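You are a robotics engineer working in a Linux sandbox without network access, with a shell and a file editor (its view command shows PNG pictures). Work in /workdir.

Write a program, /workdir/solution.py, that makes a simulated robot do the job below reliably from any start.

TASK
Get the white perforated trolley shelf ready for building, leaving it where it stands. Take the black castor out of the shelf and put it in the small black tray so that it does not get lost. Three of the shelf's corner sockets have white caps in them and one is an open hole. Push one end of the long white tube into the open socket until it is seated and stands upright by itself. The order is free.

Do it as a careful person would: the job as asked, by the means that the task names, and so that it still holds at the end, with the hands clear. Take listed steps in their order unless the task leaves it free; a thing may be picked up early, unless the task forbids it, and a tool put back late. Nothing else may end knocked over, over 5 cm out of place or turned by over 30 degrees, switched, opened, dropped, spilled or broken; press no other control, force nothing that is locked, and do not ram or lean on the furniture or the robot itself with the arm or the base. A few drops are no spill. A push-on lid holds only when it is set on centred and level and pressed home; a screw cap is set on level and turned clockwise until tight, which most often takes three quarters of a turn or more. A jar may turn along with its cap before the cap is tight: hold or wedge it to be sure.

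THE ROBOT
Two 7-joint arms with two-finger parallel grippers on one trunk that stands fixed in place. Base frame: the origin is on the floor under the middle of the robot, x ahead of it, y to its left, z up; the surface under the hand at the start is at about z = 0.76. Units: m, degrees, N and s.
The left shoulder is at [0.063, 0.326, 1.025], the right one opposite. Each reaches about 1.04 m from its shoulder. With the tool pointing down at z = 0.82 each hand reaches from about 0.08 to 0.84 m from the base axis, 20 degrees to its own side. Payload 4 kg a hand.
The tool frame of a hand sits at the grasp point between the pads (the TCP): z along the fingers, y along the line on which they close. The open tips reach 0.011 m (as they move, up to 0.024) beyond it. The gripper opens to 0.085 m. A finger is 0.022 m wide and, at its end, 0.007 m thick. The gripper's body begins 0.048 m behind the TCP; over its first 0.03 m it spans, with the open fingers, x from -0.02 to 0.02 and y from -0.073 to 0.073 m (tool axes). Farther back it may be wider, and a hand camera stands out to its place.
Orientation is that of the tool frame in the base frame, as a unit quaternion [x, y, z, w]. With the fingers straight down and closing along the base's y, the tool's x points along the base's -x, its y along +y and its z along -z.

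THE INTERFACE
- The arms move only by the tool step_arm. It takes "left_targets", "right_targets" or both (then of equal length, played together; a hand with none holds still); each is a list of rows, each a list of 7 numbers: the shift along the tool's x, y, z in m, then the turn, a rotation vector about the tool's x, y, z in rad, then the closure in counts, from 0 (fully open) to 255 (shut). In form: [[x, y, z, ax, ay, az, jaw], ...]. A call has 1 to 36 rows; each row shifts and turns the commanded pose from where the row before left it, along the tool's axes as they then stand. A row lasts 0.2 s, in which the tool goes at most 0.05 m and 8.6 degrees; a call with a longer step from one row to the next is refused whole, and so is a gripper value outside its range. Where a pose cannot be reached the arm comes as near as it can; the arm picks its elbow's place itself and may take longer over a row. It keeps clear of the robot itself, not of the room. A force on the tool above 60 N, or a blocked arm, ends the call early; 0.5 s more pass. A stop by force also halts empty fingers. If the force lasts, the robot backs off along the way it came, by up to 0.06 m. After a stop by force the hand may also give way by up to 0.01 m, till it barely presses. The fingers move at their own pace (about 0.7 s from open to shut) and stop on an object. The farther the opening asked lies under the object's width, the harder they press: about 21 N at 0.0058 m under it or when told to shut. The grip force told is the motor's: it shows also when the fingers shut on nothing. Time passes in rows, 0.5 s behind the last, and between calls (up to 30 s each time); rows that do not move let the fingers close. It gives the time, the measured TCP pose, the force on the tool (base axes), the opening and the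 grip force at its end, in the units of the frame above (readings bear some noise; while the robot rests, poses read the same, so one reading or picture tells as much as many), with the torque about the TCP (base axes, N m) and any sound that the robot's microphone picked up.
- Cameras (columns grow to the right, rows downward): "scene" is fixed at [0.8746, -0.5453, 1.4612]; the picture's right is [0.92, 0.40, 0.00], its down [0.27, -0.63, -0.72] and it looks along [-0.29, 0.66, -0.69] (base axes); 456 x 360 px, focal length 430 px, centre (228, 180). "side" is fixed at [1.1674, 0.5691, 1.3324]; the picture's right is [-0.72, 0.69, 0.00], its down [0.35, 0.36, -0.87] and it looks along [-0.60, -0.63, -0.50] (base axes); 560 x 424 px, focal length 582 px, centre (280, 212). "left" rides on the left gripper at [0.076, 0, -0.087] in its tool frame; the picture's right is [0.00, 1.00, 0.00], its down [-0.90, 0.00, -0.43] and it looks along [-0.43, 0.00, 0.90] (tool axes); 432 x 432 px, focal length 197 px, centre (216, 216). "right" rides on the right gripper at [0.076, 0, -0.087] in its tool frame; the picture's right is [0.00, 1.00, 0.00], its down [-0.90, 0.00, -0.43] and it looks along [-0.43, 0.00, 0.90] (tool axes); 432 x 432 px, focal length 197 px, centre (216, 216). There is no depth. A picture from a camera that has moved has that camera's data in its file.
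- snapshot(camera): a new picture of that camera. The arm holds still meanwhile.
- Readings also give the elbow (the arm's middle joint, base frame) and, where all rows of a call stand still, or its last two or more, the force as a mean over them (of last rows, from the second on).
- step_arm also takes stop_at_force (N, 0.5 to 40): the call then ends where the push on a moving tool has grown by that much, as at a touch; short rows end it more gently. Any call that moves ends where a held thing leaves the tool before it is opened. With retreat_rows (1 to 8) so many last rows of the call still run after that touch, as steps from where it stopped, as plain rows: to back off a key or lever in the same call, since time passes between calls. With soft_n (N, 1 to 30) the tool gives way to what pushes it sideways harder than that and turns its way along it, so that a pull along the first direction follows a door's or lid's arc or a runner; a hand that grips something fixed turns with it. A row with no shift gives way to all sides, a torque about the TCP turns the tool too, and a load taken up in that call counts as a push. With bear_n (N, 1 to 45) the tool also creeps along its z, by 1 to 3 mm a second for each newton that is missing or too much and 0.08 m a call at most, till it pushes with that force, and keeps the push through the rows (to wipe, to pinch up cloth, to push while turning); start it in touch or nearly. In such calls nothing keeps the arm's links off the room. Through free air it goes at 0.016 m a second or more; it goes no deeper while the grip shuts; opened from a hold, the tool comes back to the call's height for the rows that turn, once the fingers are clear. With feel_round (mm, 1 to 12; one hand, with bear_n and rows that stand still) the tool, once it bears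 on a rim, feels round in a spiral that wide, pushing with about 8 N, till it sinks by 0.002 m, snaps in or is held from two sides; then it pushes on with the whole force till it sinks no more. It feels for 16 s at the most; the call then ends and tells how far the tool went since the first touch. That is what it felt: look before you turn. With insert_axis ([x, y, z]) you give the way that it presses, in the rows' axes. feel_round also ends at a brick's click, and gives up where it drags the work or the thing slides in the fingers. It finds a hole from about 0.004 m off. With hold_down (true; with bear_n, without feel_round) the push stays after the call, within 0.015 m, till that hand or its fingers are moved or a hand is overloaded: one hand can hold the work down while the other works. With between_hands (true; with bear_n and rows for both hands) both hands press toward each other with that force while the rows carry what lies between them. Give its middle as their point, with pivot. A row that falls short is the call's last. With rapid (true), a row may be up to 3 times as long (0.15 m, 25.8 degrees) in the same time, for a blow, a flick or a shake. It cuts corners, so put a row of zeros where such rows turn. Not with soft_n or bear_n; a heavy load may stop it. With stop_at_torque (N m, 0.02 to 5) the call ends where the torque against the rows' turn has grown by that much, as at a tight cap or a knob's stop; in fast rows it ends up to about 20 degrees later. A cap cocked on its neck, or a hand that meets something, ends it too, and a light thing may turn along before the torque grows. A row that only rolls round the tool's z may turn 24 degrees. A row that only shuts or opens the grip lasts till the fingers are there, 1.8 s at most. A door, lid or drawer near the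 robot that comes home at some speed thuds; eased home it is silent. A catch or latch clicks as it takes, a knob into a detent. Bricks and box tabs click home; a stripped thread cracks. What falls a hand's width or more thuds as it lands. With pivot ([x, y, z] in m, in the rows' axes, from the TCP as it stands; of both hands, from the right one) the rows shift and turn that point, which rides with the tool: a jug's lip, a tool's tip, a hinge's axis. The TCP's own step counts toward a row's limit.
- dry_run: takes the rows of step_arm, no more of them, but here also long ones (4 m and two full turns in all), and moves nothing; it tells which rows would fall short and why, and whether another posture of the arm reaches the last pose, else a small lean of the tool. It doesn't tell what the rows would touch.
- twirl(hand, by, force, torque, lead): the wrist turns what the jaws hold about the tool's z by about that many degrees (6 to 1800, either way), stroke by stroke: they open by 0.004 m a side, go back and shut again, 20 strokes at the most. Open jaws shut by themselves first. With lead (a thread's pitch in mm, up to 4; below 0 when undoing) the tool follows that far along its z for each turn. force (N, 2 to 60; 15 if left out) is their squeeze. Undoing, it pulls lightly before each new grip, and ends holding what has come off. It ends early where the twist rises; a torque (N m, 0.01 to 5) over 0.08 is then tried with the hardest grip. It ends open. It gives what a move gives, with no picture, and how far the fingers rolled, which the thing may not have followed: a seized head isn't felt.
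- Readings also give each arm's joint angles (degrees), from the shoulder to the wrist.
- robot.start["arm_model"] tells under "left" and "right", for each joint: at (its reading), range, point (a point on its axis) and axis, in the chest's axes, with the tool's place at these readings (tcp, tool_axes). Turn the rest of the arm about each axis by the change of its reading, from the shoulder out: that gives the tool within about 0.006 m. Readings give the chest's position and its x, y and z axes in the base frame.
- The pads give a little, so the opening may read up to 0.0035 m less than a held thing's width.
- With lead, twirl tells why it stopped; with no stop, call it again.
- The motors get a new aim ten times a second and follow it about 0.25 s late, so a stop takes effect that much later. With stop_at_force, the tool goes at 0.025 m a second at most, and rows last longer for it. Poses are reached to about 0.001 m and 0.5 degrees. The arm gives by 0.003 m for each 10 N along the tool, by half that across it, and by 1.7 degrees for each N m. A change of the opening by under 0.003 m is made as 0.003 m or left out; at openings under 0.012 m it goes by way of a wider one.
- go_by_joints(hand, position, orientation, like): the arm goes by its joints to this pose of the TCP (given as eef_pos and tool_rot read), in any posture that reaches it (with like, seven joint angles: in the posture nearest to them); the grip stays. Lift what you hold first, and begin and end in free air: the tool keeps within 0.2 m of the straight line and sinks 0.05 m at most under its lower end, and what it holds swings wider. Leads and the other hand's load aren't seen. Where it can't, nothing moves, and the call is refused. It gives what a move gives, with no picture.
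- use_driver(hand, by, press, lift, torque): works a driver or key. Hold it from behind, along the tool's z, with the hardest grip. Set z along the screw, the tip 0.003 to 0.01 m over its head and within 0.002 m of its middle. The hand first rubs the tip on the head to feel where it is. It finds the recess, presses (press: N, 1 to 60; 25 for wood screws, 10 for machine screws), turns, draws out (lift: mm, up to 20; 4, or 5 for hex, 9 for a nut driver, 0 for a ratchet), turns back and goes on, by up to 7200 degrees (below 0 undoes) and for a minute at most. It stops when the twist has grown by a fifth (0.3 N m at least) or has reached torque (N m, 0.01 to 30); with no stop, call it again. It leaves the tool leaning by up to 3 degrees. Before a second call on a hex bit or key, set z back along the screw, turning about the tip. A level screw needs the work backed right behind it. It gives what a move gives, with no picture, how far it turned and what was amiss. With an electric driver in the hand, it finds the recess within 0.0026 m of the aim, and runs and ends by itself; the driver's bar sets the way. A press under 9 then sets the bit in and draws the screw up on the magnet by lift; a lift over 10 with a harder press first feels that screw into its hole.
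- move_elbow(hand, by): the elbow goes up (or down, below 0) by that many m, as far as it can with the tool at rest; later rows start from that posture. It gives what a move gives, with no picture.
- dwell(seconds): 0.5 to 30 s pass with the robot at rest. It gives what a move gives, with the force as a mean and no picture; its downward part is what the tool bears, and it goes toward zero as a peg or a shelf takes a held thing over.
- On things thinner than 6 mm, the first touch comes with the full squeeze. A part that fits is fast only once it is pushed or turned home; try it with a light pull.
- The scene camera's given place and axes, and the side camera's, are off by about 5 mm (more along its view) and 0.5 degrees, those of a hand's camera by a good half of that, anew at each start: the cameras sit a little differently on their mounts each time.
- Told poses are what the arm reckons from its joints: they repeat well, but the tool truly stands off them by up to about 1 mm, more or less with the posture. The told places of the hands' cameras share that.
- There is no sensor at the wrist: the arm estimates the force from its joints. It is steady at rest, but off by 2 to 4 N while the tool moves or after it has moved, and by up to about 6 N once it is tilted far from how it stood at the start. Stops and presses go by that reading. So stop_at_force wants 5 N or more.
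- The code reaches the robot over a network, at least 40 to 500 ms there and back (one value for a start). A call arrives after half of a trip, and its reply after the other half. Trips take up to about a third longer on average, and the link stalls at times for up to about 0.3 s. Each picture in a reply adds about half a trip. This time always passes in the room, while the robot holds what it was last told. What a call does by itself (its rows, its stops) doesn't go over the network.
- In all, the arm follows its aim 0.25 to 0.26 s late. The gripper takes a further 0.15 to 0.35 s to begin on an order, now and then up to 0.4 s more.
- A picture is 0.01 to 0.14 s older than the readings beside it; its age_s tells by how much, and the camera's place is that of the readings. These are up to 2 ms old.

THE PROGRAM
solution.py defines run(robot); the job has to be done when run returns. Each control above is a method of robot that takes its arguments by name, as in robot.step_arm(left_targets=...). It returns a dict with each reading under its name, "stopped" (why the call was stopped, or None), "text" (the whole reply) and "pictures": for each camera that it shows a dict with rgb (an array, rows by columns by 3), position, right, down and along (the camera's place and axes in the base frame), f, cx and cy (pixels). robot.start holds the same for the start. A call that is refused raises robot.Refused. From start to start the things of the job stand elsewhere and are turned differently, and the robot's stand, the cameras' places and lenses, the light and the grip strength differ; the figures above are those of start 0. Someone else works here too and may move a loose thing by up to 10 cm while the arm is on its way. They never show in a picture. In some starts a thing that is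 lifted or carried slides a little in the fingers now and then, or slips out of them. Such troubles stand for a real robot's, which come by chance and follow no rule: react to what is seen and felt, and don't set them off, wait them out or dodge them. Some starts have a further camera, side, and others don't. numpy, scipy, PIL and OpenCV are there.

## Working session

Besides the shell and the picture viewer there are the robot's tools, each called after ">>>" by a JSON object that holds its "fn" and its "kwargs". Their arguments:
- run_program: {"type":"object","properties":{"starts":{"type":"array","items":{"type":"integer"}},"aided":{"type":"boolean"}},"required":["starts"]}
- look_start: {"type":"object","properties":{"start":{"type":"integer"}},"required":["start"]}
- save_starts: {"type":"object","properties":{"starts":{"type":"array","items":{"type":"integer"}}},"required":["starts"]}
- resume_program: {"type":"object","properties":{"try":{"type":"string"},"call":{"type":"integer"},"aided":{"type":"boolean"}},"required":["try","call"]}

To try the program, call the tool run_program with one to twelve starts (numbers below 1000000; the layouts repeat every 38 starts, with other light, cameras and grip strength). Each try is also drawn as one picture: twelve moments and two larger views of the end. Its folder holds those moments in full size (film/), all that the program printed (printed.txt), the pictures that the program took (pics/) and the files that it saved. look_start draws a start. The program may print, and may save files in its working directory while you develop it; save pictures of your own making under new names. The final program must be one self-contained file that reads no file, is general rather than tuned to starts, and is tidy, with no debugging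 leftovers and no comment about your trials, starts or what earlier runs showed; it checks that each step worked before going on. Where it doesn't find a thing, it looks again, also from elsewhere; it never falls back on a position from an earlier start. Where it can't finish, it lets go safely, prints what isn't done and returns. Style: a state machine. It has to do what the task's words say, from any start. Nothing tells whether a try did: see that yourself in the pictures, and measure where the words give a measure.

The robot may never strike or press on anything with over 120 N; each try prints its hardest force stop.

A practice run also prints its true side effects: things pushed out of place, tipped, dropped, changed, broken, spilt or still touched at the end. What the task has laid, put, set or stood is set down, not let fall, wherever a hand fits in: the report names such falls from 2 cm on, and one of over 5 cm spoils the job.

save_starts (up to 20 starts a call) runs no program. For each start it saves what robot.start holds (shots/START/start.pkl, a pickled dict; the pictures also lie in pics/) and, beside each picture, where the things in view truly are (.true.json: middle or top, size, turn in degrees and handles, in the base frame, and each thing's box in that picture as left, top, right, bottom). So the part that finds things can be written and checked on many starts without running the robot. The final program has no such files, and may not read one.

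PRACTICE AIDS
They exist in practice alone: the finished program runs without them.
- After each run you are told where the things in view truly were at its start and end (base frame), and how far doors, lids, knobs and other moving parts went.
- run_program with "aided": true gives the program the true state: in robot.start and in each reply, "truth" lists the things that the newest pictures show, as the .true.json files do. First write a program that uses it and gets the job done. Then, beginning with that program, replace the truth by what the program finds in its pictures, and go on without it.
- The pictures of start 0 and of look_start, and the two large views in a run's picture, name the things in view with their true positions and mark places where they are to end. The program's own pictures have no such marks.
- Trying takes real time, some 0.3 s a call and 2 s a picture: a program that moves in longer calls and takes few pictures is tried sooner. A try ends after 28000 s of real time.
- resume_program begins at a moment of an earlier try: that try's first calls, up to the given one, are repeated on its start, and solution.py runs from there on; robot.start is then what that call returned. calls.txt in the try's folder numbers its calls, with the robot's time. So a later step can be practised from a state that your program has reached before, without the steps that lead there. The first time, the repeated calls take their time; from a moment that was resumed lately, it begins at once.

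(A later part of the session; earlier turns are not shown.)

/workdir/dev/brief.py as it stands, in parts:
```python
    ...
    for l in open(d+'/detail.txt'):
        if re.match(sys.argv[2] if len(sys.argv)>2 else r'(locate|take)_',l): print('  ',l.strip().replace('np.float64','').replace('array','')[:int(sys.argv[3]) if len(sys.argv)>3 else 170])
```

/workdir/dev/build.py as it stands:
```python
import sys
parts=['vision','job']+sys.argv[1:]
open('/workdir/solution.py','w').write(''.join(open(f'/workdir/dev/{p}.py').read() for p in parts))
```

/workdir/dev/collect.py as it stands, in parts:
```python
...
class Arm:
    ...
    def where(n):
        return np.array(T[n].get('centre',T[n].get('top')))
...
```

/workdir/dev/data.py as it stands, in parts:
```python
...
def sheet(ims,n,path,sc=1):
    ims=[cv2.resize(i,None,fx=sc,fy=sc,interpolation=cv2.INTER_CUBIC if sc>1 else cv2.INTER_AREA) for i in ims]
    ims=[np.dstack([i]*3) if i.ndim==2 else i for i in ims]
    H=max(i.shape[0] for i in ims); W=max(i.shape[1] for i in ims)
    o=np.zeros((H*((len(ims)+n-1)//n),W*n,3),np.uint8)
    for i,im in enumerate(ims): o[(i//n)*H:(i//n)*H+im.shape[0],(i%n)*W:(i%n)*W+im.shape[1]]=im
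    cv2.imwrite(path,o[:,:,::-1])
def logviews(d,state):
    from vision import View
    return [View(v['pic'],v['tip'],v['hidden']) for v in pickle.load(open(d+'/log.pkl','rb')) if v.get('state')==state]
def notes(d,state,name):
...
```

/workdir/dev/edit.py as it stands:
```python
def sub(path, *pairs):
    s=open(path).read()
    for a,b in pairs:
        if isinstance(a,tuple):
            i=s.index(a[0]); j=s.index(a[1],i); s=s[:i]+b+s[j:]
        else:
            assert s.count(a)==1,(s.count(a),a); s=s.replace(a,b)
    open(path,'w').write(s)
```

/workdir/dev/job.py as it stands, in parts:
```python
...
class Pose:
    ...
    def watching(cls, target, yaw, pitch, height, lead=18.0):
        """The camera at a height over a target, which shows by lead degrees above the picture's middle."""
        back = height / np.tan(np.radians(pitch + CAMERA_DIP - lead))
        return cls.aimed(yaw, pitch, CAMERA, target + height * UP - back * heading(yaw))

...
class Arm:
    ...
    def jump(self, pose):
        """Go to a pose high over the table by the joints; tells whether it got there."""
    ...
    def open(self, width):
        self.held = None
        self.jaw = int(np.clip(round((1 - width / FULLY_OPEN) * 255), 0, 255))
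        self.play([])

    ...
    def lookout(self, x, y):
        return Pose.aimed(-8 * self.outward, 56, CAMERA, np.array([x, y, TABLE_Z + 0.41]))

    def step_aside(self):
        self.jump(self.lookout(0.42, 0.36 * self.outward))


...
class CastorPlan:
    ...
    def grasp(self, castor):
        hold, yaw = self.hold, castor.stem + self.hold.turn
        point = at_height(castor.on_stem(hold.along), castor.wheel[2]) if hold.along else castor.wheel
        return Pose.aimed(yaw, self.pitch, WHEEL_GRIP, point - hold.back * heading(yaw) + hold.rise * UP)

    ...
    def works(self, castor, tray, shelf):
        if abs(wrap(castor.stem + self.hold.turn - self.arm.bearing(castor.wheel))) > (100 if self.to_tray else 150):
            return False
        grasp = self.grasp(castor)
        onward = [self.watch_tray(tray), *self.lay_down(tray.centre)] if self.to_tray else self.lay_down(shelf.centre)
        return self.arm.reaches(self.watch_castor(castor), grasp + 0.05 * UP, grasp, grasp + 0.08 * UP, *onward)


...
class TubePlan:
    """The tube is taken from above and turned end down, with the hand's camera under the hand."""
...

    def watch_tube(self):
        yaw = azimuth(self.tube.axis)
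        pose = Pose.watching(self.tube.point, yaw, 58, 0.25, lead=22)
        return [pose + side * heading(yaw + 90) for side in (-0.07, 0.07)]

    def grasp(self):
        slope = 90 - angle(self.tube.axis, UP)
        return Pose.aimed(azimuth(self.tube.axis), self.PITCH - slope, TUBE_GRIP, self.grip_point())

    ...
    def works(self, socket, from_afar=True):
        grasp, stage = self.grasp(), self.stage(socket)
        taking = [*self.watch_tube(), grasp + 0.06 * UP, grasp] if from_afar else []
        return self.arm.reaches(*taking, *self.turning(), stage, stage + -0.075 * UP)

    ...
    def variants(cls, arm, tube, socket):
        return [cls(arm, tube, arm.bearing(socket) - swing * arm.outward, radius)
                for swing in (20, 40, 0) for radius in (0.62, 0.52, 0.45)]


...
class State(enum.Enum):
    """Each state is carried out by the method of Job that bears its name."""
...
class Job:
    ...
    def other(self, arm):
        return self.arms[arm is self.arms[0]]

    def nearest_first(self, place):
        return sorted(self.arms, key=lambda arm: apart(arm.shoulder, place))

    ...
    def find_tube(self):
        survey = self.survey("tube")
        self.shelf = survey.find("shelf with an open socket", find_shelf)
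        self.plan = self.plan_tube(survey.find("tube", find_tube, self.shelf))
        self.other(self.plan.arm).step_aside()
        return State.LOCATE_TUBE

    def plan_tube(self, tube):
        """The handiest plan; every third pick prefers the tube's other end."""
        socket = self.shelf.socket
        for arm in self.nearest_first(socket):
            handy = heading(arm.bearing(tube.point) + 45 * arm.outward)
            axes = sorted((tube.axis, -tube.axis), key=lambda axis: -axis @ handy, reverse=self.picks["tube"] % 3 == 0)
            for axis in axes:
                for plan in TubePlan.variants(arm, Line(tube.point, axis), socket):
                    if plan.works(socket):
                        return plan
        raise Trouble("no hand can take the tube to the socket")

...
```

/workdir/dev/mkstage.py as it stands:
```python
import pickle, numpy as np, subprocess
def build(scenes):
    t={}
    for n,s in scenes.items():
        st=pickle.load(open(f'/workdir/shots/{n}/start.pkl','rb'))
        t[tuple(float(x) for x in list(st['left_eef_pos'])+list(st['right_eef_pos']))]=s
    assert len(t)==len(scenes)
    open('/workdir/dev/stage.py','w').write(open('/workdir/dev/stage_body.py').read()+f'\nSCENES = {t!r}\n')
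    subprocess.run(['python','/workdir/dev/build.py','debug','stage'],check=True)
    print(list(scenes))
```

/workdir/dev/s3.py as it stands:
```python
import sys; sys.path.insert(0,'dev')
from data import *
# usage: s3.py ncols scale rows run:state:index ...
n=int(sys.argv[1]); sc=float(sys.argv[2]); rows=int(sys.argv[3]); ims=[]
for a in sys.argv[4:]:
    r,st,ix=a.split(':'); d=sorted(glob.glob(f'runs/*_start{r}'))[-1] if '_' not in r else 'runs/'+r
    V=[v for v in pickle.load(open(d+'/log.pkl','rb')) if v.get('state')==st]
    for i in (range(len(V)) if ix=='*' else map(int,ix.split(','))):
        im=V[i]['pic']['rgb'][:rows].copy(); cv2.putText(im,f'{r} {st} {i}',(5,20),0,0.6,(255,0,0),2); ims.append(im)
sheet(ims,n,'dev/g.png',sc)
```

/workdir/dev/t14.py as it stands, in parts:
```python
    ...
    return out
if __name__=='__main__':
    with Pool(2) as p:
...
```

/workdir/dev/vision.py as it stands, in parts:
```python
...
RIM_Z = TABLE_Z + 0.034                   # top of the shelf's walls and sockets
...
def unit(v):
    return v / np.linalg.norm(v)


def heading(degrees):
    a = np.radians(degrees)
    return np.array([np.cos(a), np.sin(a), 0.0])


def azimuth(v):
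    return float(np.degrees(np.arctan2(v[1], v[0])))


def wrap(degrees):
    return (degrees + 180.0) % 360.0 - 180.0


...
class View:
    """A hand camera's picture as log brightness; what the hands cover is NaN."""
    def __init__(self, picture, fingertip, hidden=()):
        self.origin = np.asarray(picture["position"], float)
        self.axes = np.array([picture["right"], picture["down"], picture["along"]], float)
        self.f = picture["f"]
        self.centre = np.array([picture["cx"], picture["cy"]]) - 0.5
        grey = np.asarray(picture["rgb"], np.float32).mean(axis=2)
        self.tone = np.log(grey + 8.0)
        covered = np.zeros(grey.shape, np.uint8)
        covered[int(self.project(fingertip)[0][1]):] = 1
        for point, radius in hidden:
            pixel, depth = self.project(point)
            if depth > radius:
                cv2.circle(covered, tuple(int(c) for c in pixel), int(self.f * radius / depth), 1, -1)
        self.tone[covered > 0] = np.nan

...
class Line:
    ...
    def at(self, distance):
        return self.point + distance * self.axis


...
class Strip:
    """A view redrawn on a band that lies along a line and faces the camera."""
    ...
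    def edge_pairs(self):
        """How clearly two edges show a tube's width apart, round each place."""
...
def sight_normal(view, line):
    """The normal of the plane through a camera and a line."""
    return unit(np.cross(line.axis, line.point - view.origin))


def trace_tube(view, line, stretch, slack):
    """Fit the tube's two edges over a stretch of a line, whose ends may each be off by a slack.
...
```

View /workdir/dev/g.png

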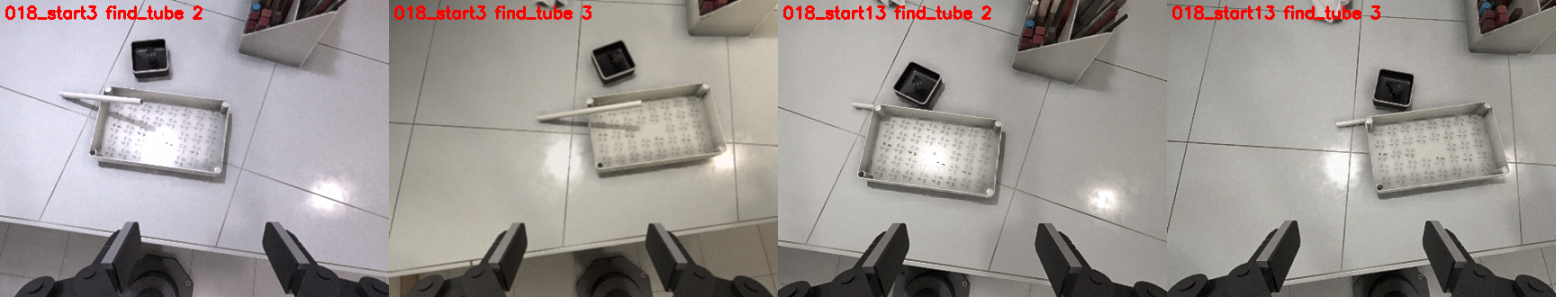

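```bash
cd /workdir && python - <<'E'
import sys; sys.path.insert(0,'dev')
from edit import sub
sub('dev/job.py',
(('    def watch_tube(self):','    def grasp(self):\n        slope'),
'''    def watch_tube(self):
        """From either side of the tube, with the fingers as nearly along it as is handy."""
        yaw, bearing = azimuth(self.tube.axis), self.arm.bearing(self.tube.point)
        pose = Pose.watching(self.tube.point, bearing + np.clip(wrap(yaw - bearing), -35, 35), 58, 0.25, lead=22)
        return [pose + side * heading(yaw + 90) for side in (-0.07, 0.07)]

'''),
('''        self.other(self.plan.arm).step_aside()
        return State.LOCATE_TUBE
''','''        return State.LOCATE_TUBE
'''),
('''        for arm in self.nearest_first(socket):
            handy''','''        for arm in self.nearest_first(socket):
            self.other(arm).step_aside()
            handy'''))
E
cat > dev/probe.py <<'E'


def run(robot):
    job = Job(robot); job.picks['tube'] = 1
    socket = np.array([0.591, 0.07, RIM_Z])
    left, right = job.arms[1], job.arms[0]
    res = {}
    grid = [(p, y) for p in ((0.56, 0.2), (0.72, 0.2), (0.8, 0.1), (0.72, 0.05), (0.56, -0.05), (0.67, -0.1)) for y in range(0, 180, 30)]
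    for arm in (left, right):
        job.other(arm).step_aside()
        if arm is left: arm.jump(arm.lookout(0.475, 0.12))
        for p, y in grid:
            ok = [any(plan.works(socket) for plan in TubePlan.variants(arm, Line(np.array([*p, 0.766]), heading(y + f)), socket)[:3]) for f in (0, 180)]
            res.setdefault((p, y), '')
            res[p, y] += ''.join(arm.side[0] if o else '.' for o in ok)
    for p in dict.fromkeys(p for p, y in grid): print(p, [res[p, y] for y in range(0, 180, 30)])
E
python dev/build.py probe
```

```text
(no output)
```

>>> {"fn": "resume_program", "kwargs": {"try": "018_start3", "call": 65, "aided": true}}

```text
start 3: the program ran to its end; ended at 243 s after 286 calls; force stops 0; side effects: tube was dropped, not set down; picture: runs/020_start3/film.png
truly, at the start (base frame, m): castor middle [0.67, -0.104, 0.77], turned -90.0 degrees; make-up tray middle [0.861, -0.007, 0.772], turned 104.0 degrees; plastic tube middle [0.67, 0.17, 0.766], turned 89.0 degrees; single tray near right corner socket top [0.591, 0.07, 0.778], turned -90.0 degrees; end cap middle [0.591, -0.21, 0.786], turned -90.0 degrees; end cap middle [0.749, 0.07, 0.786], turned -90.0 degrees; first castor swivel middle [0.67, -0.082, 0.777], turned to 0.0 degrees (shut 0.0, open 360.0); first castor wheel middle [0.67, -0.076, 0.779], turned to -94.9 degrees (shut 0.0, open 360.0); shelf tray middle [0.67, -0.07, 0.777], turned -90.0 degrees; end cap middle [0.749, -0.21, 0.786], turned -90.0 degrees
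truly, at the end (base frame, m): castor middle [0.885, -0.003, 0.773], turned 16.0 degrees; make-up tray middle [0.861, -0.007, 0.772], turned 104.0 degrees; plastic tube middle [0.72, 0.085, 0.799], turned 157.0 degrees; single tray near right corner socket top [0.591, 0.07, 0.778], turned -90.0 degrees; end cap middle [0.591, -0.21, 0.786], turned -90.0 degrees
truly, parts that move: first castor swivel turns from 0 (shut) to 360 (open) degrees: 0 at the start, 0 to 0 on the way, 0 at the end; first castor wheel turns from 0 (shut) to 360 (open) degrees: -94.9 at the start, -94.9 to -94.9 on the way, -94.9 at the end
(0.56, 0.2) ['llr.', 'llr.', 'llr.', 'llr.', 'll..', 'll.r']
(0.72, 0.2) ['l...', 'l...', 'll..', 'll..', 'll..', '.l..']
(0.8, 0.1) ['l...', 'l...', '....', '....', '.l..', '.l..']
(0.72, 0.05) ['l.r.', 'l.r.', 'l.r.', '.lr.', '.l..', '.l.r']
(0.56, -0.05) ['llrr', 'l.rr', 'l.rr', 'llrr', 'llrr', 'llrr']
(0.67, -0.1) ['l.rr', 'l.r.', '..rr', '.lrr', '.lrr', '.lrr']
```

```bash
cd /workdir && python - <<'E'
import sys; sys.path.insert(0,'dev')
import mkstage
mkstage.build({
3:[('drop','turn_tube',1,1.0,'')],
16:[('drop','turn_tube',1,0.95,''),('drop','x',1,1,'')][:1],
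17:[('drop','bring_tube',1,0.45,'')],
18:[('drop','carry_castor',1,0.6,''),('locate_tube','tube',(0.06,0.07))],
19:[('drop','turn_tube',1,0.55,''),('carry_castor','tray',(-0.03,0.09))],
20:[('drop','bring_tube',1,0.65,'')],
})
E
```

```text
[3, 16, 17, 18, 19, 20]
```

>>> {"fn": "run_program", "kwargs": {"starts": [3,16,17,18,19,20], "aided": true}}

```text
start 3: the program ran to its end; ended at 239 s after 122 calls; force stops 0; side effects: none; picture: runs/021_start3/film.png
truly, at the start (base frame, m): castor middle [0.67, -0.104, 0.77], turned -90.0 degrees; make-up tray middle [0.861, -0.007, 0.772], turned 104.0 degrees; plastic tube middle [0.67, 0.17, 0.766], turned 89.0 degrees; single tray near right corner socket top [0.591, 0.07, 0.778], turned -90.0 degrees; end cap middle [0.591, -0.21, 0.786], turned -90.0 degrees; end cap middle [0.749, 0.07, 0.786], turned -90.0 degrees; first castor swivel middle [0.67, -0.082, 0.777], turned to 0.0 degrees (shut 0.0, open 360.0); first castor wheel middle [0.67, -0.076, 0.779], turned to -94.9 degrees (shut 0.0, open 360.0); shelf tray middle [0.67, -0.07, 0.777], turned -90.0 degrees; end cap middle [0.749, -0.21, 0.786], turned -90.0 degrees
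truly, at the end (base frame, m): castor middle [0.884, -0.004, 0.773], turned 22.0 degrees; make-up tray middle [0.861, -0.007, 0.772], turned 104.0 degrees; plastic tube middle [0.593, 0.071, 0.901], turned -126.0 degrees; single tray near right corner socket top [0.593, 0.071, 0.778], turned -90.0 degrees; end cap middle [0.59, -0.209, 0.786], turned -96.0 degrees; shelf tray middle [0.671, -0.07, 0.777], turned -90.0 degrees; end cap middle [0.752, 0.07, 0.786], turned -96.0 degrees; end cap middle [0.75, -0.211, 0.786], turned -97.0 degrees; first castor wheel middle [0.857, -0.014, 0.78], turned to -242.1 degrees (shut 0.0, open 360.0); first castor swivel middle [0.863, -0.012, 0.779], turned to 0.2 degrees (shut 0.0, open 360.0)
truly, parts that move: first castor swivel turns from 0 (shut) to 360 (open) degrees: 0 at the start, 0 to 0.3 on the way, 0.2 at the end; first castor wheel turns from 0 (shut) to 360 (open) degrees: -94.9 at the start, -243.4 to -92.5 on the way, -242.1 at the end
STAGED slip at [0.657 0.194 0.93 ] 0.0
TURN_TUBE: the left hand has lost what it held
The castor is in the tray.
The tube stands in the socket.

start 16: the program ran to its end; ended at 265 s after 113 calls; force stops 0; side effects: none; picture: runs/021_start16/film.png
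truly, at the start (base frame, m): castor middle [0.62, -0.154, 0.77], turned -90.0 degrees; make-up tray middle [0.76, -0.343, 0.772], turned 110.0 degrees; plastic tube middle [0.62, 0.12, 0.766], turned 89.0 degrees; single tray near right corner socket top [0.541, 0.02, 0.778], turned -90.0 degrees; end cap middle [0.541, -0.26, 0.786], turned -90.0 degrees; end cap middle [0.699, 0.02, 0.786], turned -90.0 degrees; first castor swivel middle [0.62, -0.132, 0.777], turned to 0.0 degrees (shut 0.0, open 360.0); first castor wheel middle [0.62, -0.126, 0.779], turned to -94.9 degrees (shut 0.0, open 360.0); end cap middle [0.699, -0.26, 0.786], turned -90.0 degrees; shelf tray middle [0.62, -0.12, 0.777], turned -90.0 degrees
truly, at the end (base frame, m): castor middle [0.783, -0.342, 0.773], turned -1.0 degrees; make-up tray middle [0.76, -0.343, 0.772], turned 110.0 degrees; plastic tube middle [0.541, 0.02, 0.901], turned -51.0 degrees; single tray near right corner socket top [0.541, 0.02, 0.778], turned -90.0 degrees; shelf tray middle [0.62, -0.12, 0.777], turned -90.0 degrees; end cap middle [0.7, 0.02, 0.786], turned -83.0 degrees; end cap middle [0.54, -0.261, 0.786], turned -83.0 degrees; end cap middle [0.699, -0.261, 0.786], turned -83.0 degrees
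truly, parts that move: first castor swivel turns from 0 (shut) to 360 (open) degrees: 0 at the start, -0.1 to 0 on the way, 0 at the end; first castor wheel turns from 0 (shut) to 360 (open) degrees: -94.9 at the start, -245 to -94.6 on the way, -244.1 at the end
STAGED slip at [0.642 0.137 0.93 ] 0.0
TURN_TUBE: the left hand has lost what it held
The castor is in the tray.
The tube stands in the socket.

start 17: the program ran to its end; ended at 259 s after 143 calls; force stops 0; side effects: none; picture: runs/021_start17/film.png
truly, at the start (base frame, m): castor middle [0.67, -0.154, 0.77], turned -90.0 degrees; make-up tray middle [0.858, -0.045, 0.772], turned -147.0 degrees; plastic tube middle [0.67, 0.12, 0.766], turned 89.0 degrees; single tray near right corner socket top [0.591, 0.02, 0.778], turned -90.0 degrees; end cap middle [0.591, -0.26, 0.786], turned -90.0 degrees; first castor wheel middle [0.67, -0.126, 0.779], turned to -94.9 degrees (shut 0.0, open 360.0); first castor swivel middle [0.67, -0.132, 0.777], turned to 0.0 degrees (shut 0.0, open 360.0); shelf tray middle [0.67, -0.12, 0.777], turned -90.0 degrees; end cap middle [0.749, -0.26, 0.786], turned -90.0 degrees; end cap middle [0.749, 0.02, 0.786], turned -90.0 degrees
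truly, at the end (base frame, m): castor middle [0.876, -0.04, 0.773], turned 16.0 degrees; make-up tray middle [0.858, -0.045, 0.772], turned -147.0 degrees; plastic tube middle [0.582, -0.007, 0.901], turned -53.0 degrees; single tray near right corner socket top [0.582, -0.007, 0.778], turned -86.0 degrees; shelf tray middle [0.671, -0.142, 0.777], turned -86.0 degrees; end cap middle [0.601, -0.287, 0.786], turned -79.0 degrees; end cap middle [0.74, 0.004, 0.786], turned -79.0 degrees; end cap middle [0.76, -0.276, 0.786], turned -93.0 degrees; first castor wheel middle [0.849, -0.049, 0.78], turned to -244.3 degrees (shut 0.0, open 360.0); first castor swivel middle [0.855, -0.047, 0.779], turned to -1.9 degrees (shut 0.0, open 360.0)
truly, parts that move: first castor wheel turns from 0 (shut) to 360 (open) degrees: -94.9 at the start, -244.7 to -93.1 on the way, -244.3 at the end; first castor swivel turns from 0 (shut) to 360 (open) degrees: 0 at the start, -1.9 to 0 on the way, -1.9 at the end
STAGED slip at [0.576 0.036 0.926] 0.0123
ALIGN_TUBE: the left hand did not get to its place: None
RECOVER: the left hand did not get to its place: None
The castor is in the tray.
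The tube stands in the socket.

start 18: the program ran to its end; ended at 241 s after 124 calls; force stops 0; side effects: none; picture: runs/021_start18/film.png
truly, at the start (base frame, m): castor middle [0.67, -0.104, 0.77], turned -90.0 degrees; make-up tray middle [0.875, 0.08, 0.772], turned -91.0 degrees; plastic tube middle [0.67, 0.17, 0.766], turned 89.0 degrees; single tray near right corner socket top [0.591, 0.07, 0.778], turned -90.0 degrees
truly, at the end (base frame, m): castor middle [0.9, 0.08, 0.776], turned -67.0 degrees; make-up tray middle [0.875, 0.08, 0.772], turned -91.0 degrees; plastic tube middle [0.591, 0.07, 0.901], turned -46.0 degrees; single tray near right corner socket top [0.591, 0.07, 0.778], turned -90.0 degrees; shelf tray middle [0.67, -0.07, 0.777], turned -90.0 degrees; end cap middle [0.75, 0.07, 0.786], turned -83.0 degrees; end cap middle [0.75, -0.21, 0.786], turned -97.0 degrees
truly, parts that move: first castor swivel turns from 0 (shut) to 360 (open) degrees: 0 at the start, -3.2 to 0.7 on the way, -3.2 at the end; first castor wheel turns from 0 (shut) to 360 (open) degrees: -94.9 at the start, -192.8 to -94.9 on the way, -192.8 at the end
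STAGED slip at [0.722 0.032 0.876] 0.0
CARRY_CASTOR: the left hand has lost what it held
STAGED locate_tube tube (0.06, 0.07)
LOCATE_TUBE: the tube does not lie where it did
The castor is in the tray.
The tube stands in the socket.

start 19: the program ran to its end; ended at 259 s after 125 calls; force stops 0; side effects: none; picture: runs/021_start19/film.png
truly, at the start (base frame, m): castor middle [0.67, -0.154, 0.77], turned -90.0 degrees; make-up tray middle [0.896, 0.028, 0.772], turned 35.0 degrees; plastic tube middle [0.67, 0.12, 0.766], turned 89.0 degrees; single tray near right corner socket top [0.591, 0.02, 0.778], turned -90.0 degrees; end cap middle [0.591, -0.26, 0.786], turned -90.0 degrees; first castor swivel middle [0.67, -0.132, 0.777], turned to 0.0 degrees (shut 0.0, open 360.0); first castor wheel middle [0.67, -0.126, 0.779], turned to -94.9 degrees (shut 0.0, open 360.0); shelf tray middle [0.67, -0.12, 0.777], turned -90.0 degrees; end cap middle [0.749, -0.26, 0.786], turned -90.0 degrees; end cap middle [0.749, 0.02, 0.786], turned -90.0 degrees
truly, at the end (base frame, m): castor middle [0.885, 0.033, 0.773], turned 161.0 degrees; make-up tray middle [0.896, 0.028, 0.772], turned 35.0 degrees; plastic tube middle [0.59, 0.02, 0.901], turned -50.0 degrees; single tray near right corner socket top [0.59, 0.02, 0.778], turned -90.0 degrees; shelf tray middle [0.67, -0.12, 0.777], turned -90.0 degrees; end cap middle [0.59, -0.26, 0.786], turned -83.0 degrees; end cap middle [0.749, 0.02, 0.786], turned -83.0 degrees; end cap middle [0.75, -0.26, 0.786], turned -97.0 degrees; first castor swivel middle [0.906, 0.025, 0.779], turned to 0.0 degrees (shut 0.0, open 360.0)
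truly, parts that move: first castor swivel turns from 0 (shut) to 360 (open) degrees: 0 at the start, -0.4 to 0 on the way, 0 at the end; first castor wheel turns from 0 (shut) to 360 (open) degrees: -94.9 at the start, -248.1 to -94.6 on the way, -244.3 at the end
STAGED carry_castor tray (-0.03, 0.09)
TAKE_TUBE: the fingers met something above the tube
STAGED slip at [0.658 0.14  0.905] 0.0
TURN_TUBE: the left hand has lost what it held
The castor is in the tray.
The tube stands in the socket.

start 20: the program ran to its end; ended at 621 s after 269 calls; force stops 0; side effects: none; picture: runs/021_start20/film.png
truly, at the start (base frame, m): castor middle [0.67, -0.204, 0.77], turned -90.0 degrees; make-up tray middle [0.884, -0.184, 0.772], turned 36.0 degrees; plastic tube middle [0.67, 0.07, 0.766], turned 89.0 degrees; single tray near right corner socket top [0.59, -0.03, 0.778], turned -90.0 degrees; end cap middle [0.591, -0.31, 0.786], turned -90.0 degrees; first castor swivel middle [0.67, -0.182, 0.777], turned to 0.0 degrees (shut 0.0, open 360.0); first castor wheel middle [0.67, -0.176, 0.779], turned to -94.9 degrees (shut 0.0, open 360.0); shelf tray middle [0.67, -0.17, 0.777], turned -90.0 degrees; end cap middle [0.749, -0.31, 0.786], turned -90.0 degrees; end cap middle [0.749, -0.03, 0.786], turned -90.0 degrees
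truly, at the end (base frame, m): castor middle [0.902, -0.181, 0.773], turned 9.0 degrees; make-up tray middle [0.884, -0.184, 0.772], turned 36.0 degrees; plastic tube middle [0.59, -0.04, 0.901], turned 54.0 degrees; single tray near right corner socket top [0.59, -0.04, 0.778], turned -89.0 degrees; end cap middle [0.593, -0.32, 0.786], turned -95.0 degrees; shelf tray middle [0.671, -0.179, 0.777], turned -89.0 degrees; end cap middle [0.749, -0.038, 0.786], turned -95.0 degrees; end cap middle [0.753, -0.318, 0.786], turned -96.0 degrees; first castor wheel middle [0.874, -0.186, 0.78], turned to -242.6 degrees (shut 0.0, open 360.0); first castor swivel middle [0.88, -0.185, 0.779], turned to -0.7 degrees (shut 0.0, open 360.0)
truly, parts that move: first castor swivel turns from 0 (shut) to 360 (open) degrees: 0 at the start, -1 to 0 on the way, -0.7 at the end; first castor wheel turns from 0 (shut) to 360 (open) degrees: -94.9 at the start, -247.1 to -92.8 on the way, -242.6 at the end; lower organiser drawer slides from 0 (shut) to 120 (open) mm: 0 at the start, 0 to 0 on the way, 0 at the end
TAKE_TUBE: the tube's end does not show in front of the fingers
TAKE_TUBE: the fingers met something above the tube
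TAKE_TUBE: the fingers met something above the tube
TAKE_TUBE: the fingers met something above the tube
TAKE_TUBE: the fingers met something above the tube
TAKE_TUBE: the fingers met something above the tube
STAGED slip at [ 0.572 -0.045  0.924] 0.0124
ALIGN_TUBE: the right hand has lost what it held
CHECK_TUBE: the tube has not stayed in the socket
The castor is in the tray.
The tube stands in the socket.
```

```bash
cd /workdir && for s in 19 20; do echo == $s; awk '/^find_tube/{f=1} f{print; n++} n>31{exit}' runs/021_start$s/detail.txt | sed 's/array//g; s/np.float64//g' | cut -c1-160; done; python dev/s3.py 4 0.9 330 021_start19:locate_tube:0,1,2,3 021_start20:locate_tube:0,1 021_start20:take_tube:0 021_start20:locate_tube:2
```

```text
== 19
find_tube t=68.6 
       l [0.7792 0.0707 0.9772] F[-1.1 -1.1  1.6] w0.0848 g0.1  
       r [ 0.4606 -0.1815  1.0552] F[0.2 1.2 0. ] w0.0852 g0.0  
       l [0.4609 0.1224 1.0552] F[-1.5 -0.1  2.7] w0.0848 g0.0  
   find_shelf Shelf(centre=([ 0.67 , -0.118,  0.794]), yaw=(90.0), score=1.1298660039901733, socket=([0.591, 0.022, 0.794]))
   find_tube Line(point=([0.676, 0.126, 0.766]), axis=([1., 0., 0.]), score=0.9192041754722595)
       r [ 0.4062 -0.3621  1.0557] F[1.6 2.3 1. ] w0.0852 g0.0  
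locate_tube t=86.7 {'arm': 'left', 'tube': Line(point=([0.676, 0.126, 0.766]), axis=([1., 0., 0.]), score=0.0), 'approach': -49.931511840507795, 'radius': 0.62}
       l [0.5226 0.0554 0.9017] F[-2.6  0.   2.5] w0.0848 g0.0  
       l [0.5215 0.1962 0.9027] F[-1.2 -0.6  0.9] w0.0848 g0.1  
     trace_tube Line(point=([0.6718, 0.1157, 0.7654]), axis=([ 0.9999, -0.0126,  0.0013]), score=0.5336139798164368)
     trace_tube Line(point=([0.6759, 0.1214, 0.7656]), axis=([ 1.    , -0.0079, -0.0028]), score=0.4809887707233429)
     find_tube_end 0.12013375501803511
     find_tube_end 0.12016937339863777
     locate_tube Line(point=([0.6775, 0.1182, 0.7547]), axis=([ 0.9999, -0.0099, -0.0097]), score=0.0)
take_tube t=91.2 {'arm': 'left', 'tube': Line(point=([0.6775, 0.1182, 0.7547]), axis=([ 0.9999, -0.0099, -0.0097]), score=0.0), 'approach': -49.931511840507795,
       l [0.5215 0.196  0.9026] F[-1.2 -0.7  1. ] w0.0364 g0.0  
       l [0.7055 0.118  0.8098] F[-1.6 -0.3  1.8] w0.0364 g0.0  
       l [0.705  0.1174 0.7855] F[-3.5  0.7  7.2] w0.0367 g1.1  
       l [0.7048 0.1174 0.7856] F[-2.4  0.4  2.4] w0.0364 g0.1 stopped in row 6 (left hand): the force on the tool changed by as much as was asked; the commande
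recover t=101.3 
       l [0.7047 0.1174 0.7855] F[-1.9  0.1  1.3] w0.0423 g0.1  
       l [0.7055 0.1178 0.8452] F[-1.1 -1.3  1.9] w0.0423 g0.0  
       l [0.6783 0.118  1.    ] F[-1.1 -0.5  0.3] w0.0423 g0.0  
choose t=106.8 
find_tube t=106.8 
       l [0.6782 0.118  0.9996] F[-1.  -0.4  0.4] w0.0852 g0.0  
       r [ 0.4608 -0.182   1.0557] F[-1.4  0.2  0.8] w0.0852 g0.1  
       l [0.4603 0.1224 1.0552] F[-2.2 -1.1  1.9] w0.0852 g0.0  
   find_shelf Shelf(centre=([ 0.67 , -0.118,  0.794]), yaw=(90.0), score=1.1296453475952148, socket=([0.591, 0.022, 0.794]))
   find_tube Line(point=([0.676, 0.126, 0.766]), axis=([1., 0., 0.]), score=0.9193404912948608)
       r [ 0.4061 -0.3623  1.055 ] F[0.2 1.3 1.4] w0.0852 g0.0  
== 20
find_tube t=76.8 
       r [ 0.756  -0.2076  0.977 ] F[-1.  1.  2.] w0.0848 g0.0  
       r [ 0.4605 -0.1819  1.0556] F[-0.3  0.5  0.7] w0.0851 g0.1  
       l [0.4605 0.1216 1.0556] F[-2.   3.7  0.9] w0.0851 g0.0  
   find_shelf Shelf(centre=([ 0.664, -0.172,  0.794]), yaw=(90.0), score=1.0394883155822754, socket=([ 0.585, -0.032,  0.794]))
   find_tube Line(point=([0.6712, 0.0689, 0.766 ]), axis=([-0.9998,  0.0175,  0.    ]), score=0.9046845436096191)
       l [0.406  0.3616 1.0554] F[-0.3  3.3  0.6] w0.0851 g0.1  
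locate_tube t=99.2 {'arm': 'right', 'tube': Line(point=([0.6712, 0.0689, 0.766 ]), axis=([ 0.9998, -0.0175, -0.    ]), score=0.0), 'approach': 49.38901146632035
       r [0.5157 0.0012 0.9007] F[-0.7  0.2  2.9] w0.0848 g0.0  
       r [0.5188 0.1418 0.9025] F[-1.  -0.9  2. ] w0.0848 g0.1  
     trace_tube Line(point=([0.6712, 0.0679, 0.7651]), axis=([ 0.9999, -0.0138,  0.001 ]), score=0.5104163289070129)
     trace_tube Line(point=([0.6712, 0.0736, 0.7652]), axis=([ 0.9999, -0.0132,  0.0037]), score=0.4526202380657196)
     find_tube_end 0.1191853687480406
     find_tube_end 0.11922133216174349
     locate_tube Line(point=([0.6742, 0.0707, 0.766 ]), axis=([ 0.9999, -0.0139,  0.    ]), score=0.0)
take_tube t=106.0 {'arm': 'right', 'tube': Line(point=([0.6742, 0.0707, 0.766 ]), axis=([ 0.9999, -0.0139,  0.    ]), score=0.0), 'approach': 49.389011466320355
       r [0.5188 0.1416 0.9027] F[-1.1 -0.9  2. ] w0.036 g0.1  
       r [0.7012 0.07   0.8198] F[0.8 0.2 1.5] w0.036 g0.1  
       r [0.7023 0.0706 0.7941] F[ 0.6 -0.6  1.9] w0.036 g0.0  
       r [0.7014 0.0711 0.7857] F[ 0.4 -0.1  3. ] w0.036 g0.1 stopped in row 15 (right hand): the force on the tool changed by as much as was asked; the command
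       r [0.7014 0.0713 0.7867] F[0.8 0.6 1.5] w0.036 g0.1  
       r [0.7015 0.0713 0.7869] F[1.  0.8 1.8] w0.0121 g28.9  
     trace_tube Line(point=([0.7066, 0.0697, 0.767 ]), axis=([ 0.9999, -0.0139,  0.    ]), score=0.4568960964679718)
     find_tube_end None
       r [0.7016 0.0709 0.7865] F[0.3 1.1 1.6] w0.036 g0.1  
recover t=125.8 
       r [0.7016 0.071  0.7866] F[0.2 1.  1.7] w0.0419 g0.1  
       r [0.7009 0.0714 0.8459] F[ 0.  -1.2  1.6] w0.0419 g0.1  
       r [0.6743 0.0712 1.0005] F[-0.6  0.1  2.4] w0.0419 g0.1  
choose t=133.0 
find_tube t=133.0 
       r [0.6743 0.0712 1.0005] F[-0.7  0.3  2.3] w0.0851 g0.0  
```

View /workdir/dev/g.png

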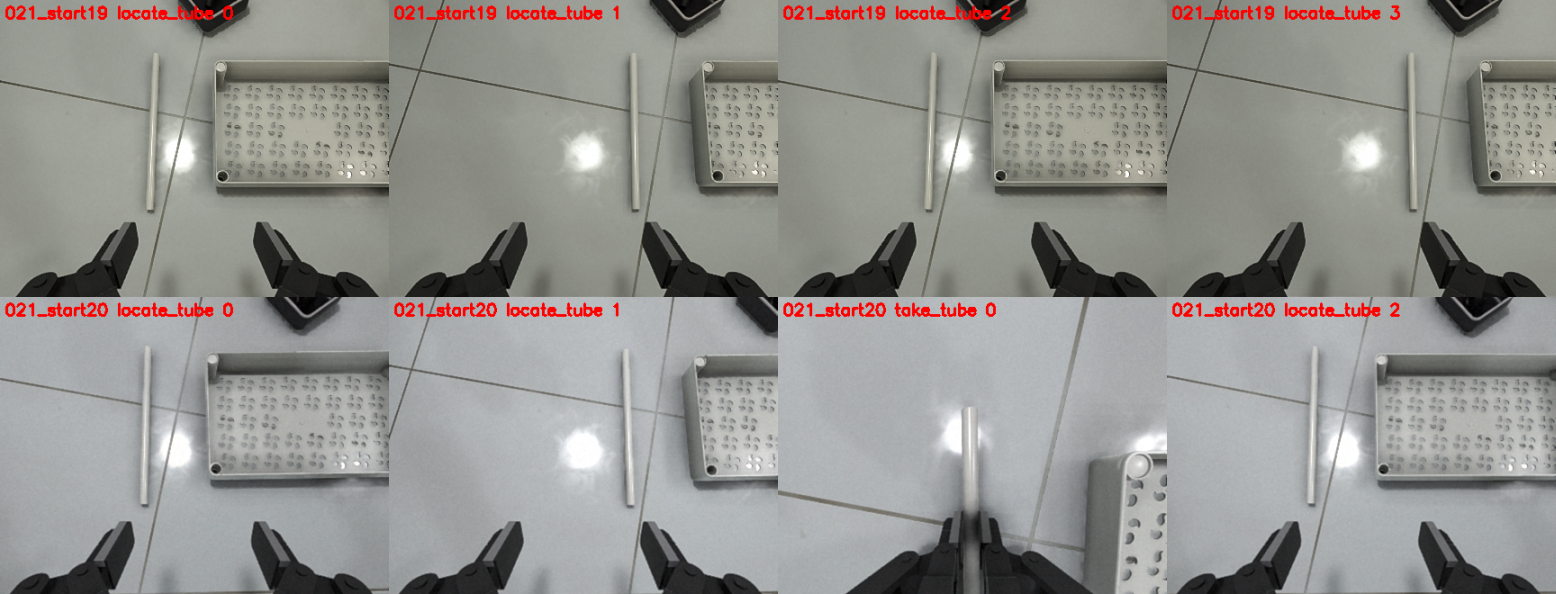

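```bash
cd /workdir && cat > dev/t15.py <<'E'
import sys; sys.path.insert(0,'dev')
from data import *
import vision; from vision import *
from numpy import array
ns=dict(vars(vision),array=array)
def cases():
    out=[]
    for d in sorted(glob.glob('runs/0[12]*_*')):
        if not os.path.exists(d+'/log.pkl'): continue
        view=None; line=None; k=0
        for v in pickle.load(open(d+'/log.pkl','rb')):
            if 'note' in v:
                st,name,r=v['note']
                if st=='take_tube' and name=='trace_tube': line=eval(r,ns)
                if st=='take_tube' and name=='find_tube_end' and view: out.append((f'{d[5:8]}_{d.split("start")[1]}_{k}',view,line,eval(r,ns))); k+=1
            elif v['state']=='take_tube': view=View(v['pic'],v['tip'],v['hidden'])
    return out
def parts(view,line,nearest,farthest):
    strip = Strip(view, line, nearest - 0.02, farthest + 0.02, 0.012)
    sides = ndimage.uniform_filter1d(strip.edge_pairs()[:, np.abs(strip.across) < 0.0006].max(axis=1), 15)
    core = np.nan_to_num(strip.grey[:, np.abs(strip.across) < 0.0035].mean(axis=1), nan=1.0)
    cut = np.sqrt(np.minimum(np.abs(np.roll(core, 1) - np.roll(core, -1)), 0.25) / 0.25)
    score = np.roll(sides, 10) - np.roll(sides, -10) + 0.7 * (cut - np.roll(ndimage.uniform_filter1d(cut, 15), 11))
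    score[(strip.along < nearest) | (strip.along > farthest)] = -1.0
    i=int(np.argmax(score)); s2=score.copy(); s2[max(i-12,0):i+13]=-1
    return strip.along[i],score[i],s2.max(),strip
if __name__=='__main__':
    C=cases(); R=[(t,l.score,*parts(v,l,0.05,0.135)) for t,v,l,r in C]
    R.sort(key=lambda r:r[3])
    print(len(R)); print([(r[0],round(r[1],2),round(r[2],3),round(r[3],2),round(r[4],2)) for r in R[:14]])
    print('median',np.median([r[3] for r in R]),'second best',np.round(sorted(r[4] for r in R)[::-1][:10],2))
    sheet([np.clip(np.nan_to_num(r[5].grey-1)*300+128,0,255).astype(np.uint8).repeat(4,0)[::-1] for r in R[:14]],14,'dev/g.png')
E
python dev/t15.py | sed 's/np.float64//g; s/np.float32//g'; cat dev/margins.py | head -40
```

```text
106
[('012_114_0', 0.58, (0.134), (0.19), (0.19)), ('012_114_1', 0.58, (0.134), (0.19), (0.19)), ('012_121_0', 0.4, (0.11), (0.31), (0.19)), ('012_121_1', 0.4, (0.11), (0.31), (0.19)), ('021_20_0', 0.46, (0.084), (0.35), (0.26)), ('015_5_1', 0.5, (0.097), (0.35), (0.34)), ('018_12_1', 0.68, (0.093), (0.41), (0.32)), ('021_3_0', 0.41, (0.08), (0.41), (0.19)), ('012_122_0', 0.48, (0.119), (0.45), (0.22)), ('012_122_1', 0.48, (0.119), (0.45), (0.22)), ('021_20_1', 0.45, (0.084), (0.45), (0.35)), ('018_7_0', 0.49, (0.09), (0.46), (0.26)), ('015_1_1', 0.45, (0.085), (0.47), (0.16)), ('016_3_1', 0.56, (0.057), (0.49), (0.42))]
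median 0.82484686 second best [0.67 0.66 0.65 0.63 0.62 0.58 0.58 0.58 0.57 0.57]
import sys,glob,re
for d in sorted(glob.glob(sys.argv[1])):
    t=open(d+'/detail.txt').read()
    sc=lambda n:[round(float(x),2) for x in re.findall(n+r' \w+\(.*?score=([\d.]+)',t)]
    seat=t[t.rfind('seat_tube'):t.rfind('check_tube')]
    F=[float(re.search(r'F\[.*?(-?[\d.]+) *\]',l).group(1)) for l in seat.split('\n') if 'F[' in l]
    Z=[float(re.search(r'\[.*?([\d.]+) *\]',l).group(1)) for l in seat.split('\n') if 'F[' in l]
    g=re.findall(r'g([\d.]+)',seat)
    print(d[-3:],'sh',sc('find_shelf'),'tr',sc('find_tray'),[round(float(x),2) for x in re.findall(r'tray_match ([\d.]+)',t)],'tu',sc('find_tube'),'trace',min(sc('trace_tube')[1:] or [0]),'end',[x[:5] for x in re.findall(r'find_tube_end (\S+)',t)],'g',g[:1],'F',[round(f) for f in F],'dz',round((Z[0]-min(Z))*1000,1) if Z else None)
```

View /workdir/dev/g.png

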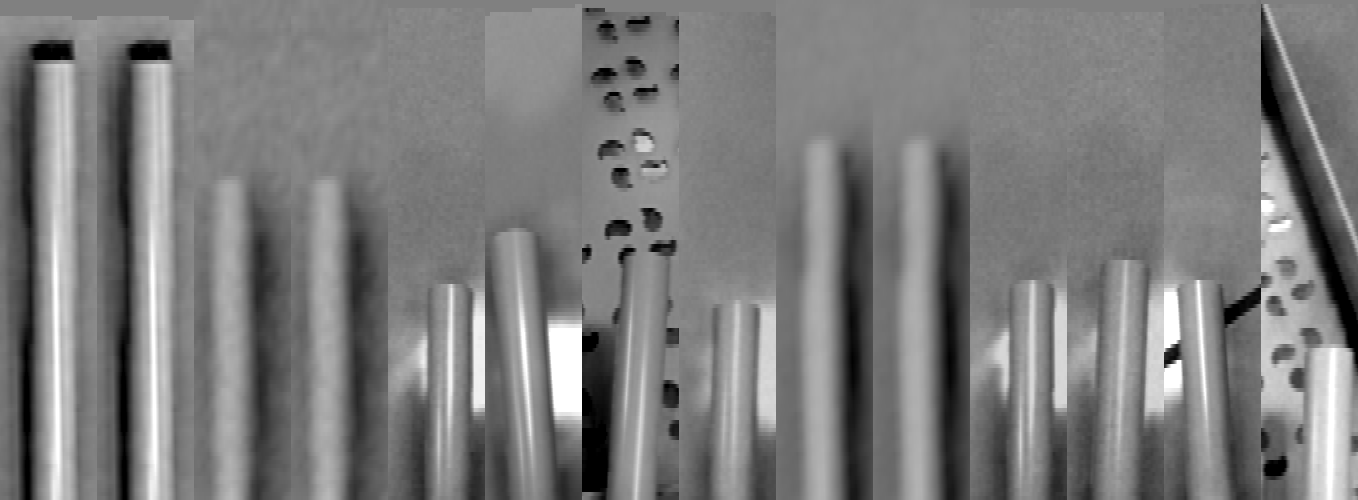

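```bash
cd /workdir && cat > dev/t16.py <<'E'
import sys; sys.path.insert(0,'dev')
from t15 import *
C=[c for c in cases() if c[1].origin[2]<0.93]
def held(view):
    right,down,along=view.axes
    x=-0.9026*down-0.4305*along; z=-0.4305*down+0.9026*along
    R=np.column_stack([x,right,z]); tcp=view.origin-R@[0.076,0,-0.087]
    return Line(tcp+R@[-0.002,0,0.0205],R@[np.sin(np.radians(70)),0,np.cos(np.radians(70))])
def parts2(view,line,nearest,farthest,tol,core_half=0.0035):
    strip = Strip(view, line, nearest - 0.02, farthest + 0.02, 0.012)
    sides = ndimage.uniform_filter1d(strip.edge_pairs(), 15, axis=0)[:, np.abs(strip.across) < tol].max(axis=1)
    core = np.nan_to_num(strip.grey[:, np.abs(strip.across) < core_half].mean(axis=1), nan=1.0)
    cut = np.sqrt(np.minimum(np.abs(np.roll(core, 1) - np.roll(core, -1)), 0.25) / 0.25)
    score = np.roll(sides, 10) - np.roll(sides, -10) + 0.7 * (cut - np.roll(ndimage.uniform_filter1d(cut, 15), 11))
    score[(strip.along < nearest) | (strip.along > farthest)] = -1.0
    i=int(np.argmax(score)); s2=score.copy(); s2[max(i-12,0):i+13]=-1
    return strip.along[i],score[i],s2.max()
print(len(C))
base=None
for stretch,slack in (((0.025,0.05),(0.006,0.008)),((0.03,0.07),(0.003,0.004)),((0.03,0.07),(0.005,0.006)),((0.035,0.075),(0.004,0.004))):
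    L=[trace_tube(v,held(v),stretch,slack) for t,v,l,r in C]
    off=np.array([[ (l.at(s)-held(c[1]).at(s))@c[1].axes[0] for s in (0.03,0.09)] for l,c in zip(L,C)])*1000
    print(stretch,slack,'offset sd',off.std(0).round(1),'skew sd',np.diff(off).std().round(1))
    for tol in (0,0.002,0.003):
        R=np.array([parts(c[1],l,0.05,0.135)[:3] if not tol else parts2(c[1],l,0.05,0.135,tol) for c,l in zip(C,L)])
        if base is None: base=R[:,0]
        print('   tol',tol,'lowest',np.sort(R[:,1])[:7].round(2),'least lead',np.sort(R[:,1]-R[:,2])[:4].round(2),'differs',[(C[i][0],base[i].round(3),R[i,0].round(3)) for i in np.where(abs(R[:,0]-base)>0.004)[0]])
E
python dev/t16.py | sed 's/np.float64//g'
```

```text
80
(0.025, 0.05) (0.006, 0.008) offset sd [2.2 2.8] skew sd 1.6
   tol 0 lowest [0.35 0.36 0.38 0.39 0.44 0.46 0.46] least lead [0.   0.02 0.04 0.12] differs []
   tol 0.002 lowest [0.39 0.4  0.41 0.47 0.54 0.57 0.61] least lead [0.05 0.05 0.08 0.12] differs [('015_5_1', (0.058), (0.097)), ('018_12_1', (0.1), (0.093)), ('021_20_1', (0.083), (0.071))]
   tol 0.003 lowest [0.35 0.41 0.47 0.52 0.62 0.63 0.64] least lead [0.04 0.07 0.08 0.14] differs [('015_5_1', (0.058), (0.097)), ('018_12_1', (0.1), (0.093)), ('021_20_1', (0.083), (0.071))]
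(0.03, 0.07) (0.003, 0.004) offset sd [2.  2.5] skew sd 0.8
   tol 0 lowest [0.58 0.6  0.64 0.64 0.75 0.76 0.77] least lead [0.17 0.17 0.19 0.2 ] differs [('012_121_2', (0.053), (0.073)), ('015_5_1', (0.058), (0.097)), ('018_12_1', (0.1), (0.092))]
   tol 0.002 lowest [0.65 0.7  0.7  0.71 0.74 0.75 0.76] least lead [0.13 0.17 0.18 0.21] differs [('012_121_2', (0.053), (0.073)), ('015_5_1', (0.058), (0.097)), ('018_12_1', (0.1), (0.092))]
   tol 0.003 lowest [0.64 0.7  0.71 0.74 0.75 0.75 0.76] least lead [0.15 0.19 0.22 0.22] differs [('012_121_2', (0.053), (0.073)), ('015_5_1', (0.058), (0.097)), ('018_12_1', (0.1), (0.092))]
(0.03, 0.07) (0.005, 0.006) offset sd [2.1 2.5] skew sd 0.8
   tol 0 lowest [0.59 0.64 0.71 0.75 0.75 0.76 0.76] least lead [0.17 0.17 0.19 0.19] differs [('012_121_2', (0.053), (0.073)), ('015_5_1', (0.058), (0.097)), ('018_12_1', (0.1), (0.092))]
   tol 0.002 lowest [0.65 0.67 0.67 0.7  0.7  0.76 0.77] least lead [0.13 0.17 0.18 0.21] differs [('012_121_2', (0.053), (0.073)), ('015_5_1', (0.058), (0.097)), ('018_12_1', (0.1), (0.092))]
   tol 0.003 lowest [0.64 0.67 0.7  0.71 0.74 0.75 0.76] least lead [0.15 0.19 0.22 0.22] differs [('012_121_2', (0.053), (0.073)), ('015_5_1', (0.058), (0.097)), ('018_12_1', (0.1), (0.092))]
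(0.035, 0.075) (0.004, 0.004) offset sd [2.  2.5] skew sd 0.8
   tol 0 lowest [0.61 0.67 0.75 0.76 0.76 0.76 0.77] least lead [0.14 0.17 0.18 0.19] differs [('012_121_2', (0.053), (0.073)), ('015_5_1', (0.058), (0.097)), ('018_12_1', (0.1), (0.092))]
   tol 0.002 lowest [0.69 0.7  0.7  0.76 0.76 0.77 0.78] least lead [0.13 0.15 0.16 0.18] differs [('012_121_2', (0.053), (0.073)), ('015_5_1', (0.058), (0.097)), ('018_12_1', (0.1), (0.094))]
   tol 0.003 lowest [0.66 0.7  0.7  0.74 0.75 0.76 0.78] least lead [0.14 0.19 0.21 0.22] differs [('012_121_2', (0.053), (0.073)), ('015_5_1', (0.058), (0.097)), ('018_12_1', (0.1), (0.092))]
```

```bash
cd /workdir && cat > dev/t17.py <<'E'
import sys; sys.path.insert(0,'dev')
from data import *
import vision; from vision import *
from numpy import array
ns=dict(vars(vision),array=array)
H=[]
for d in sorted(glob.glob('runs/0[12]*_*')):
    if not os.path.exists(d+'/log.pkl'): continue
    V=[];T=[]
    for v in pickle.load(open(d+'/log.pkl','rb')):
        if 'note' in v:
            st,name,r=v['note']
            if name=='trace_tube': T.append(r)
            if name=='locate_tube' and r!='None' and len(V)>1:
                t=eval(r,ns); n=[sight_normal(w,eval(x,ns)) for w,x in zip(V[-2:],T[-2:])]
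                a=unit(np.cross(*n)); m=np.linalg.solve([*n,a],[n[0]@V[-2].origin,n[1]@V[-1].origin,a@t.point])
                H.append((d[5:],m[2]-0.766,abs(a[2])*0.245)); break
        elif v['state'] in('take_tube','locate_tube'): V.append(View(v['pic'],v['tip'],v['hidden']))
h=np.array([x[1:] for x in H])*1000
print(len(h),'height',np.sort(h[:,0]).round(0)); print('slope',np.sort(h[:,1]).round(0))
E
python dev/t17.py
```

```text
44 height [-11. -11. -11. -11. -11. -10. -10.  -9.  -9.  -8.  -8.  -8.  -8.  -8.  -7.  -7.  -7.  -6.  -6.  -6.  -6.  -5.  -5.  -5.  -5.  -5.  -5.  -4.  -4.  -4.  -4.
  -4.  -4.  -3.  -3.  -3.  -3.  -3.  -2.  -2.  -1.  -1.   0.   6.]
slope [0. 0. 0. 0. 0. 0. 0. 0. 0. 0. 1. 1. 1. 1. 1. 1. 1. 1. 1. 1. 1. 1. 2. 2. 2. 2. 2. 2. 2. 3. 3. 3. 3. 3. 3. 3. 3. 4. 4. 4. 4. 5. 7. 8.]
```

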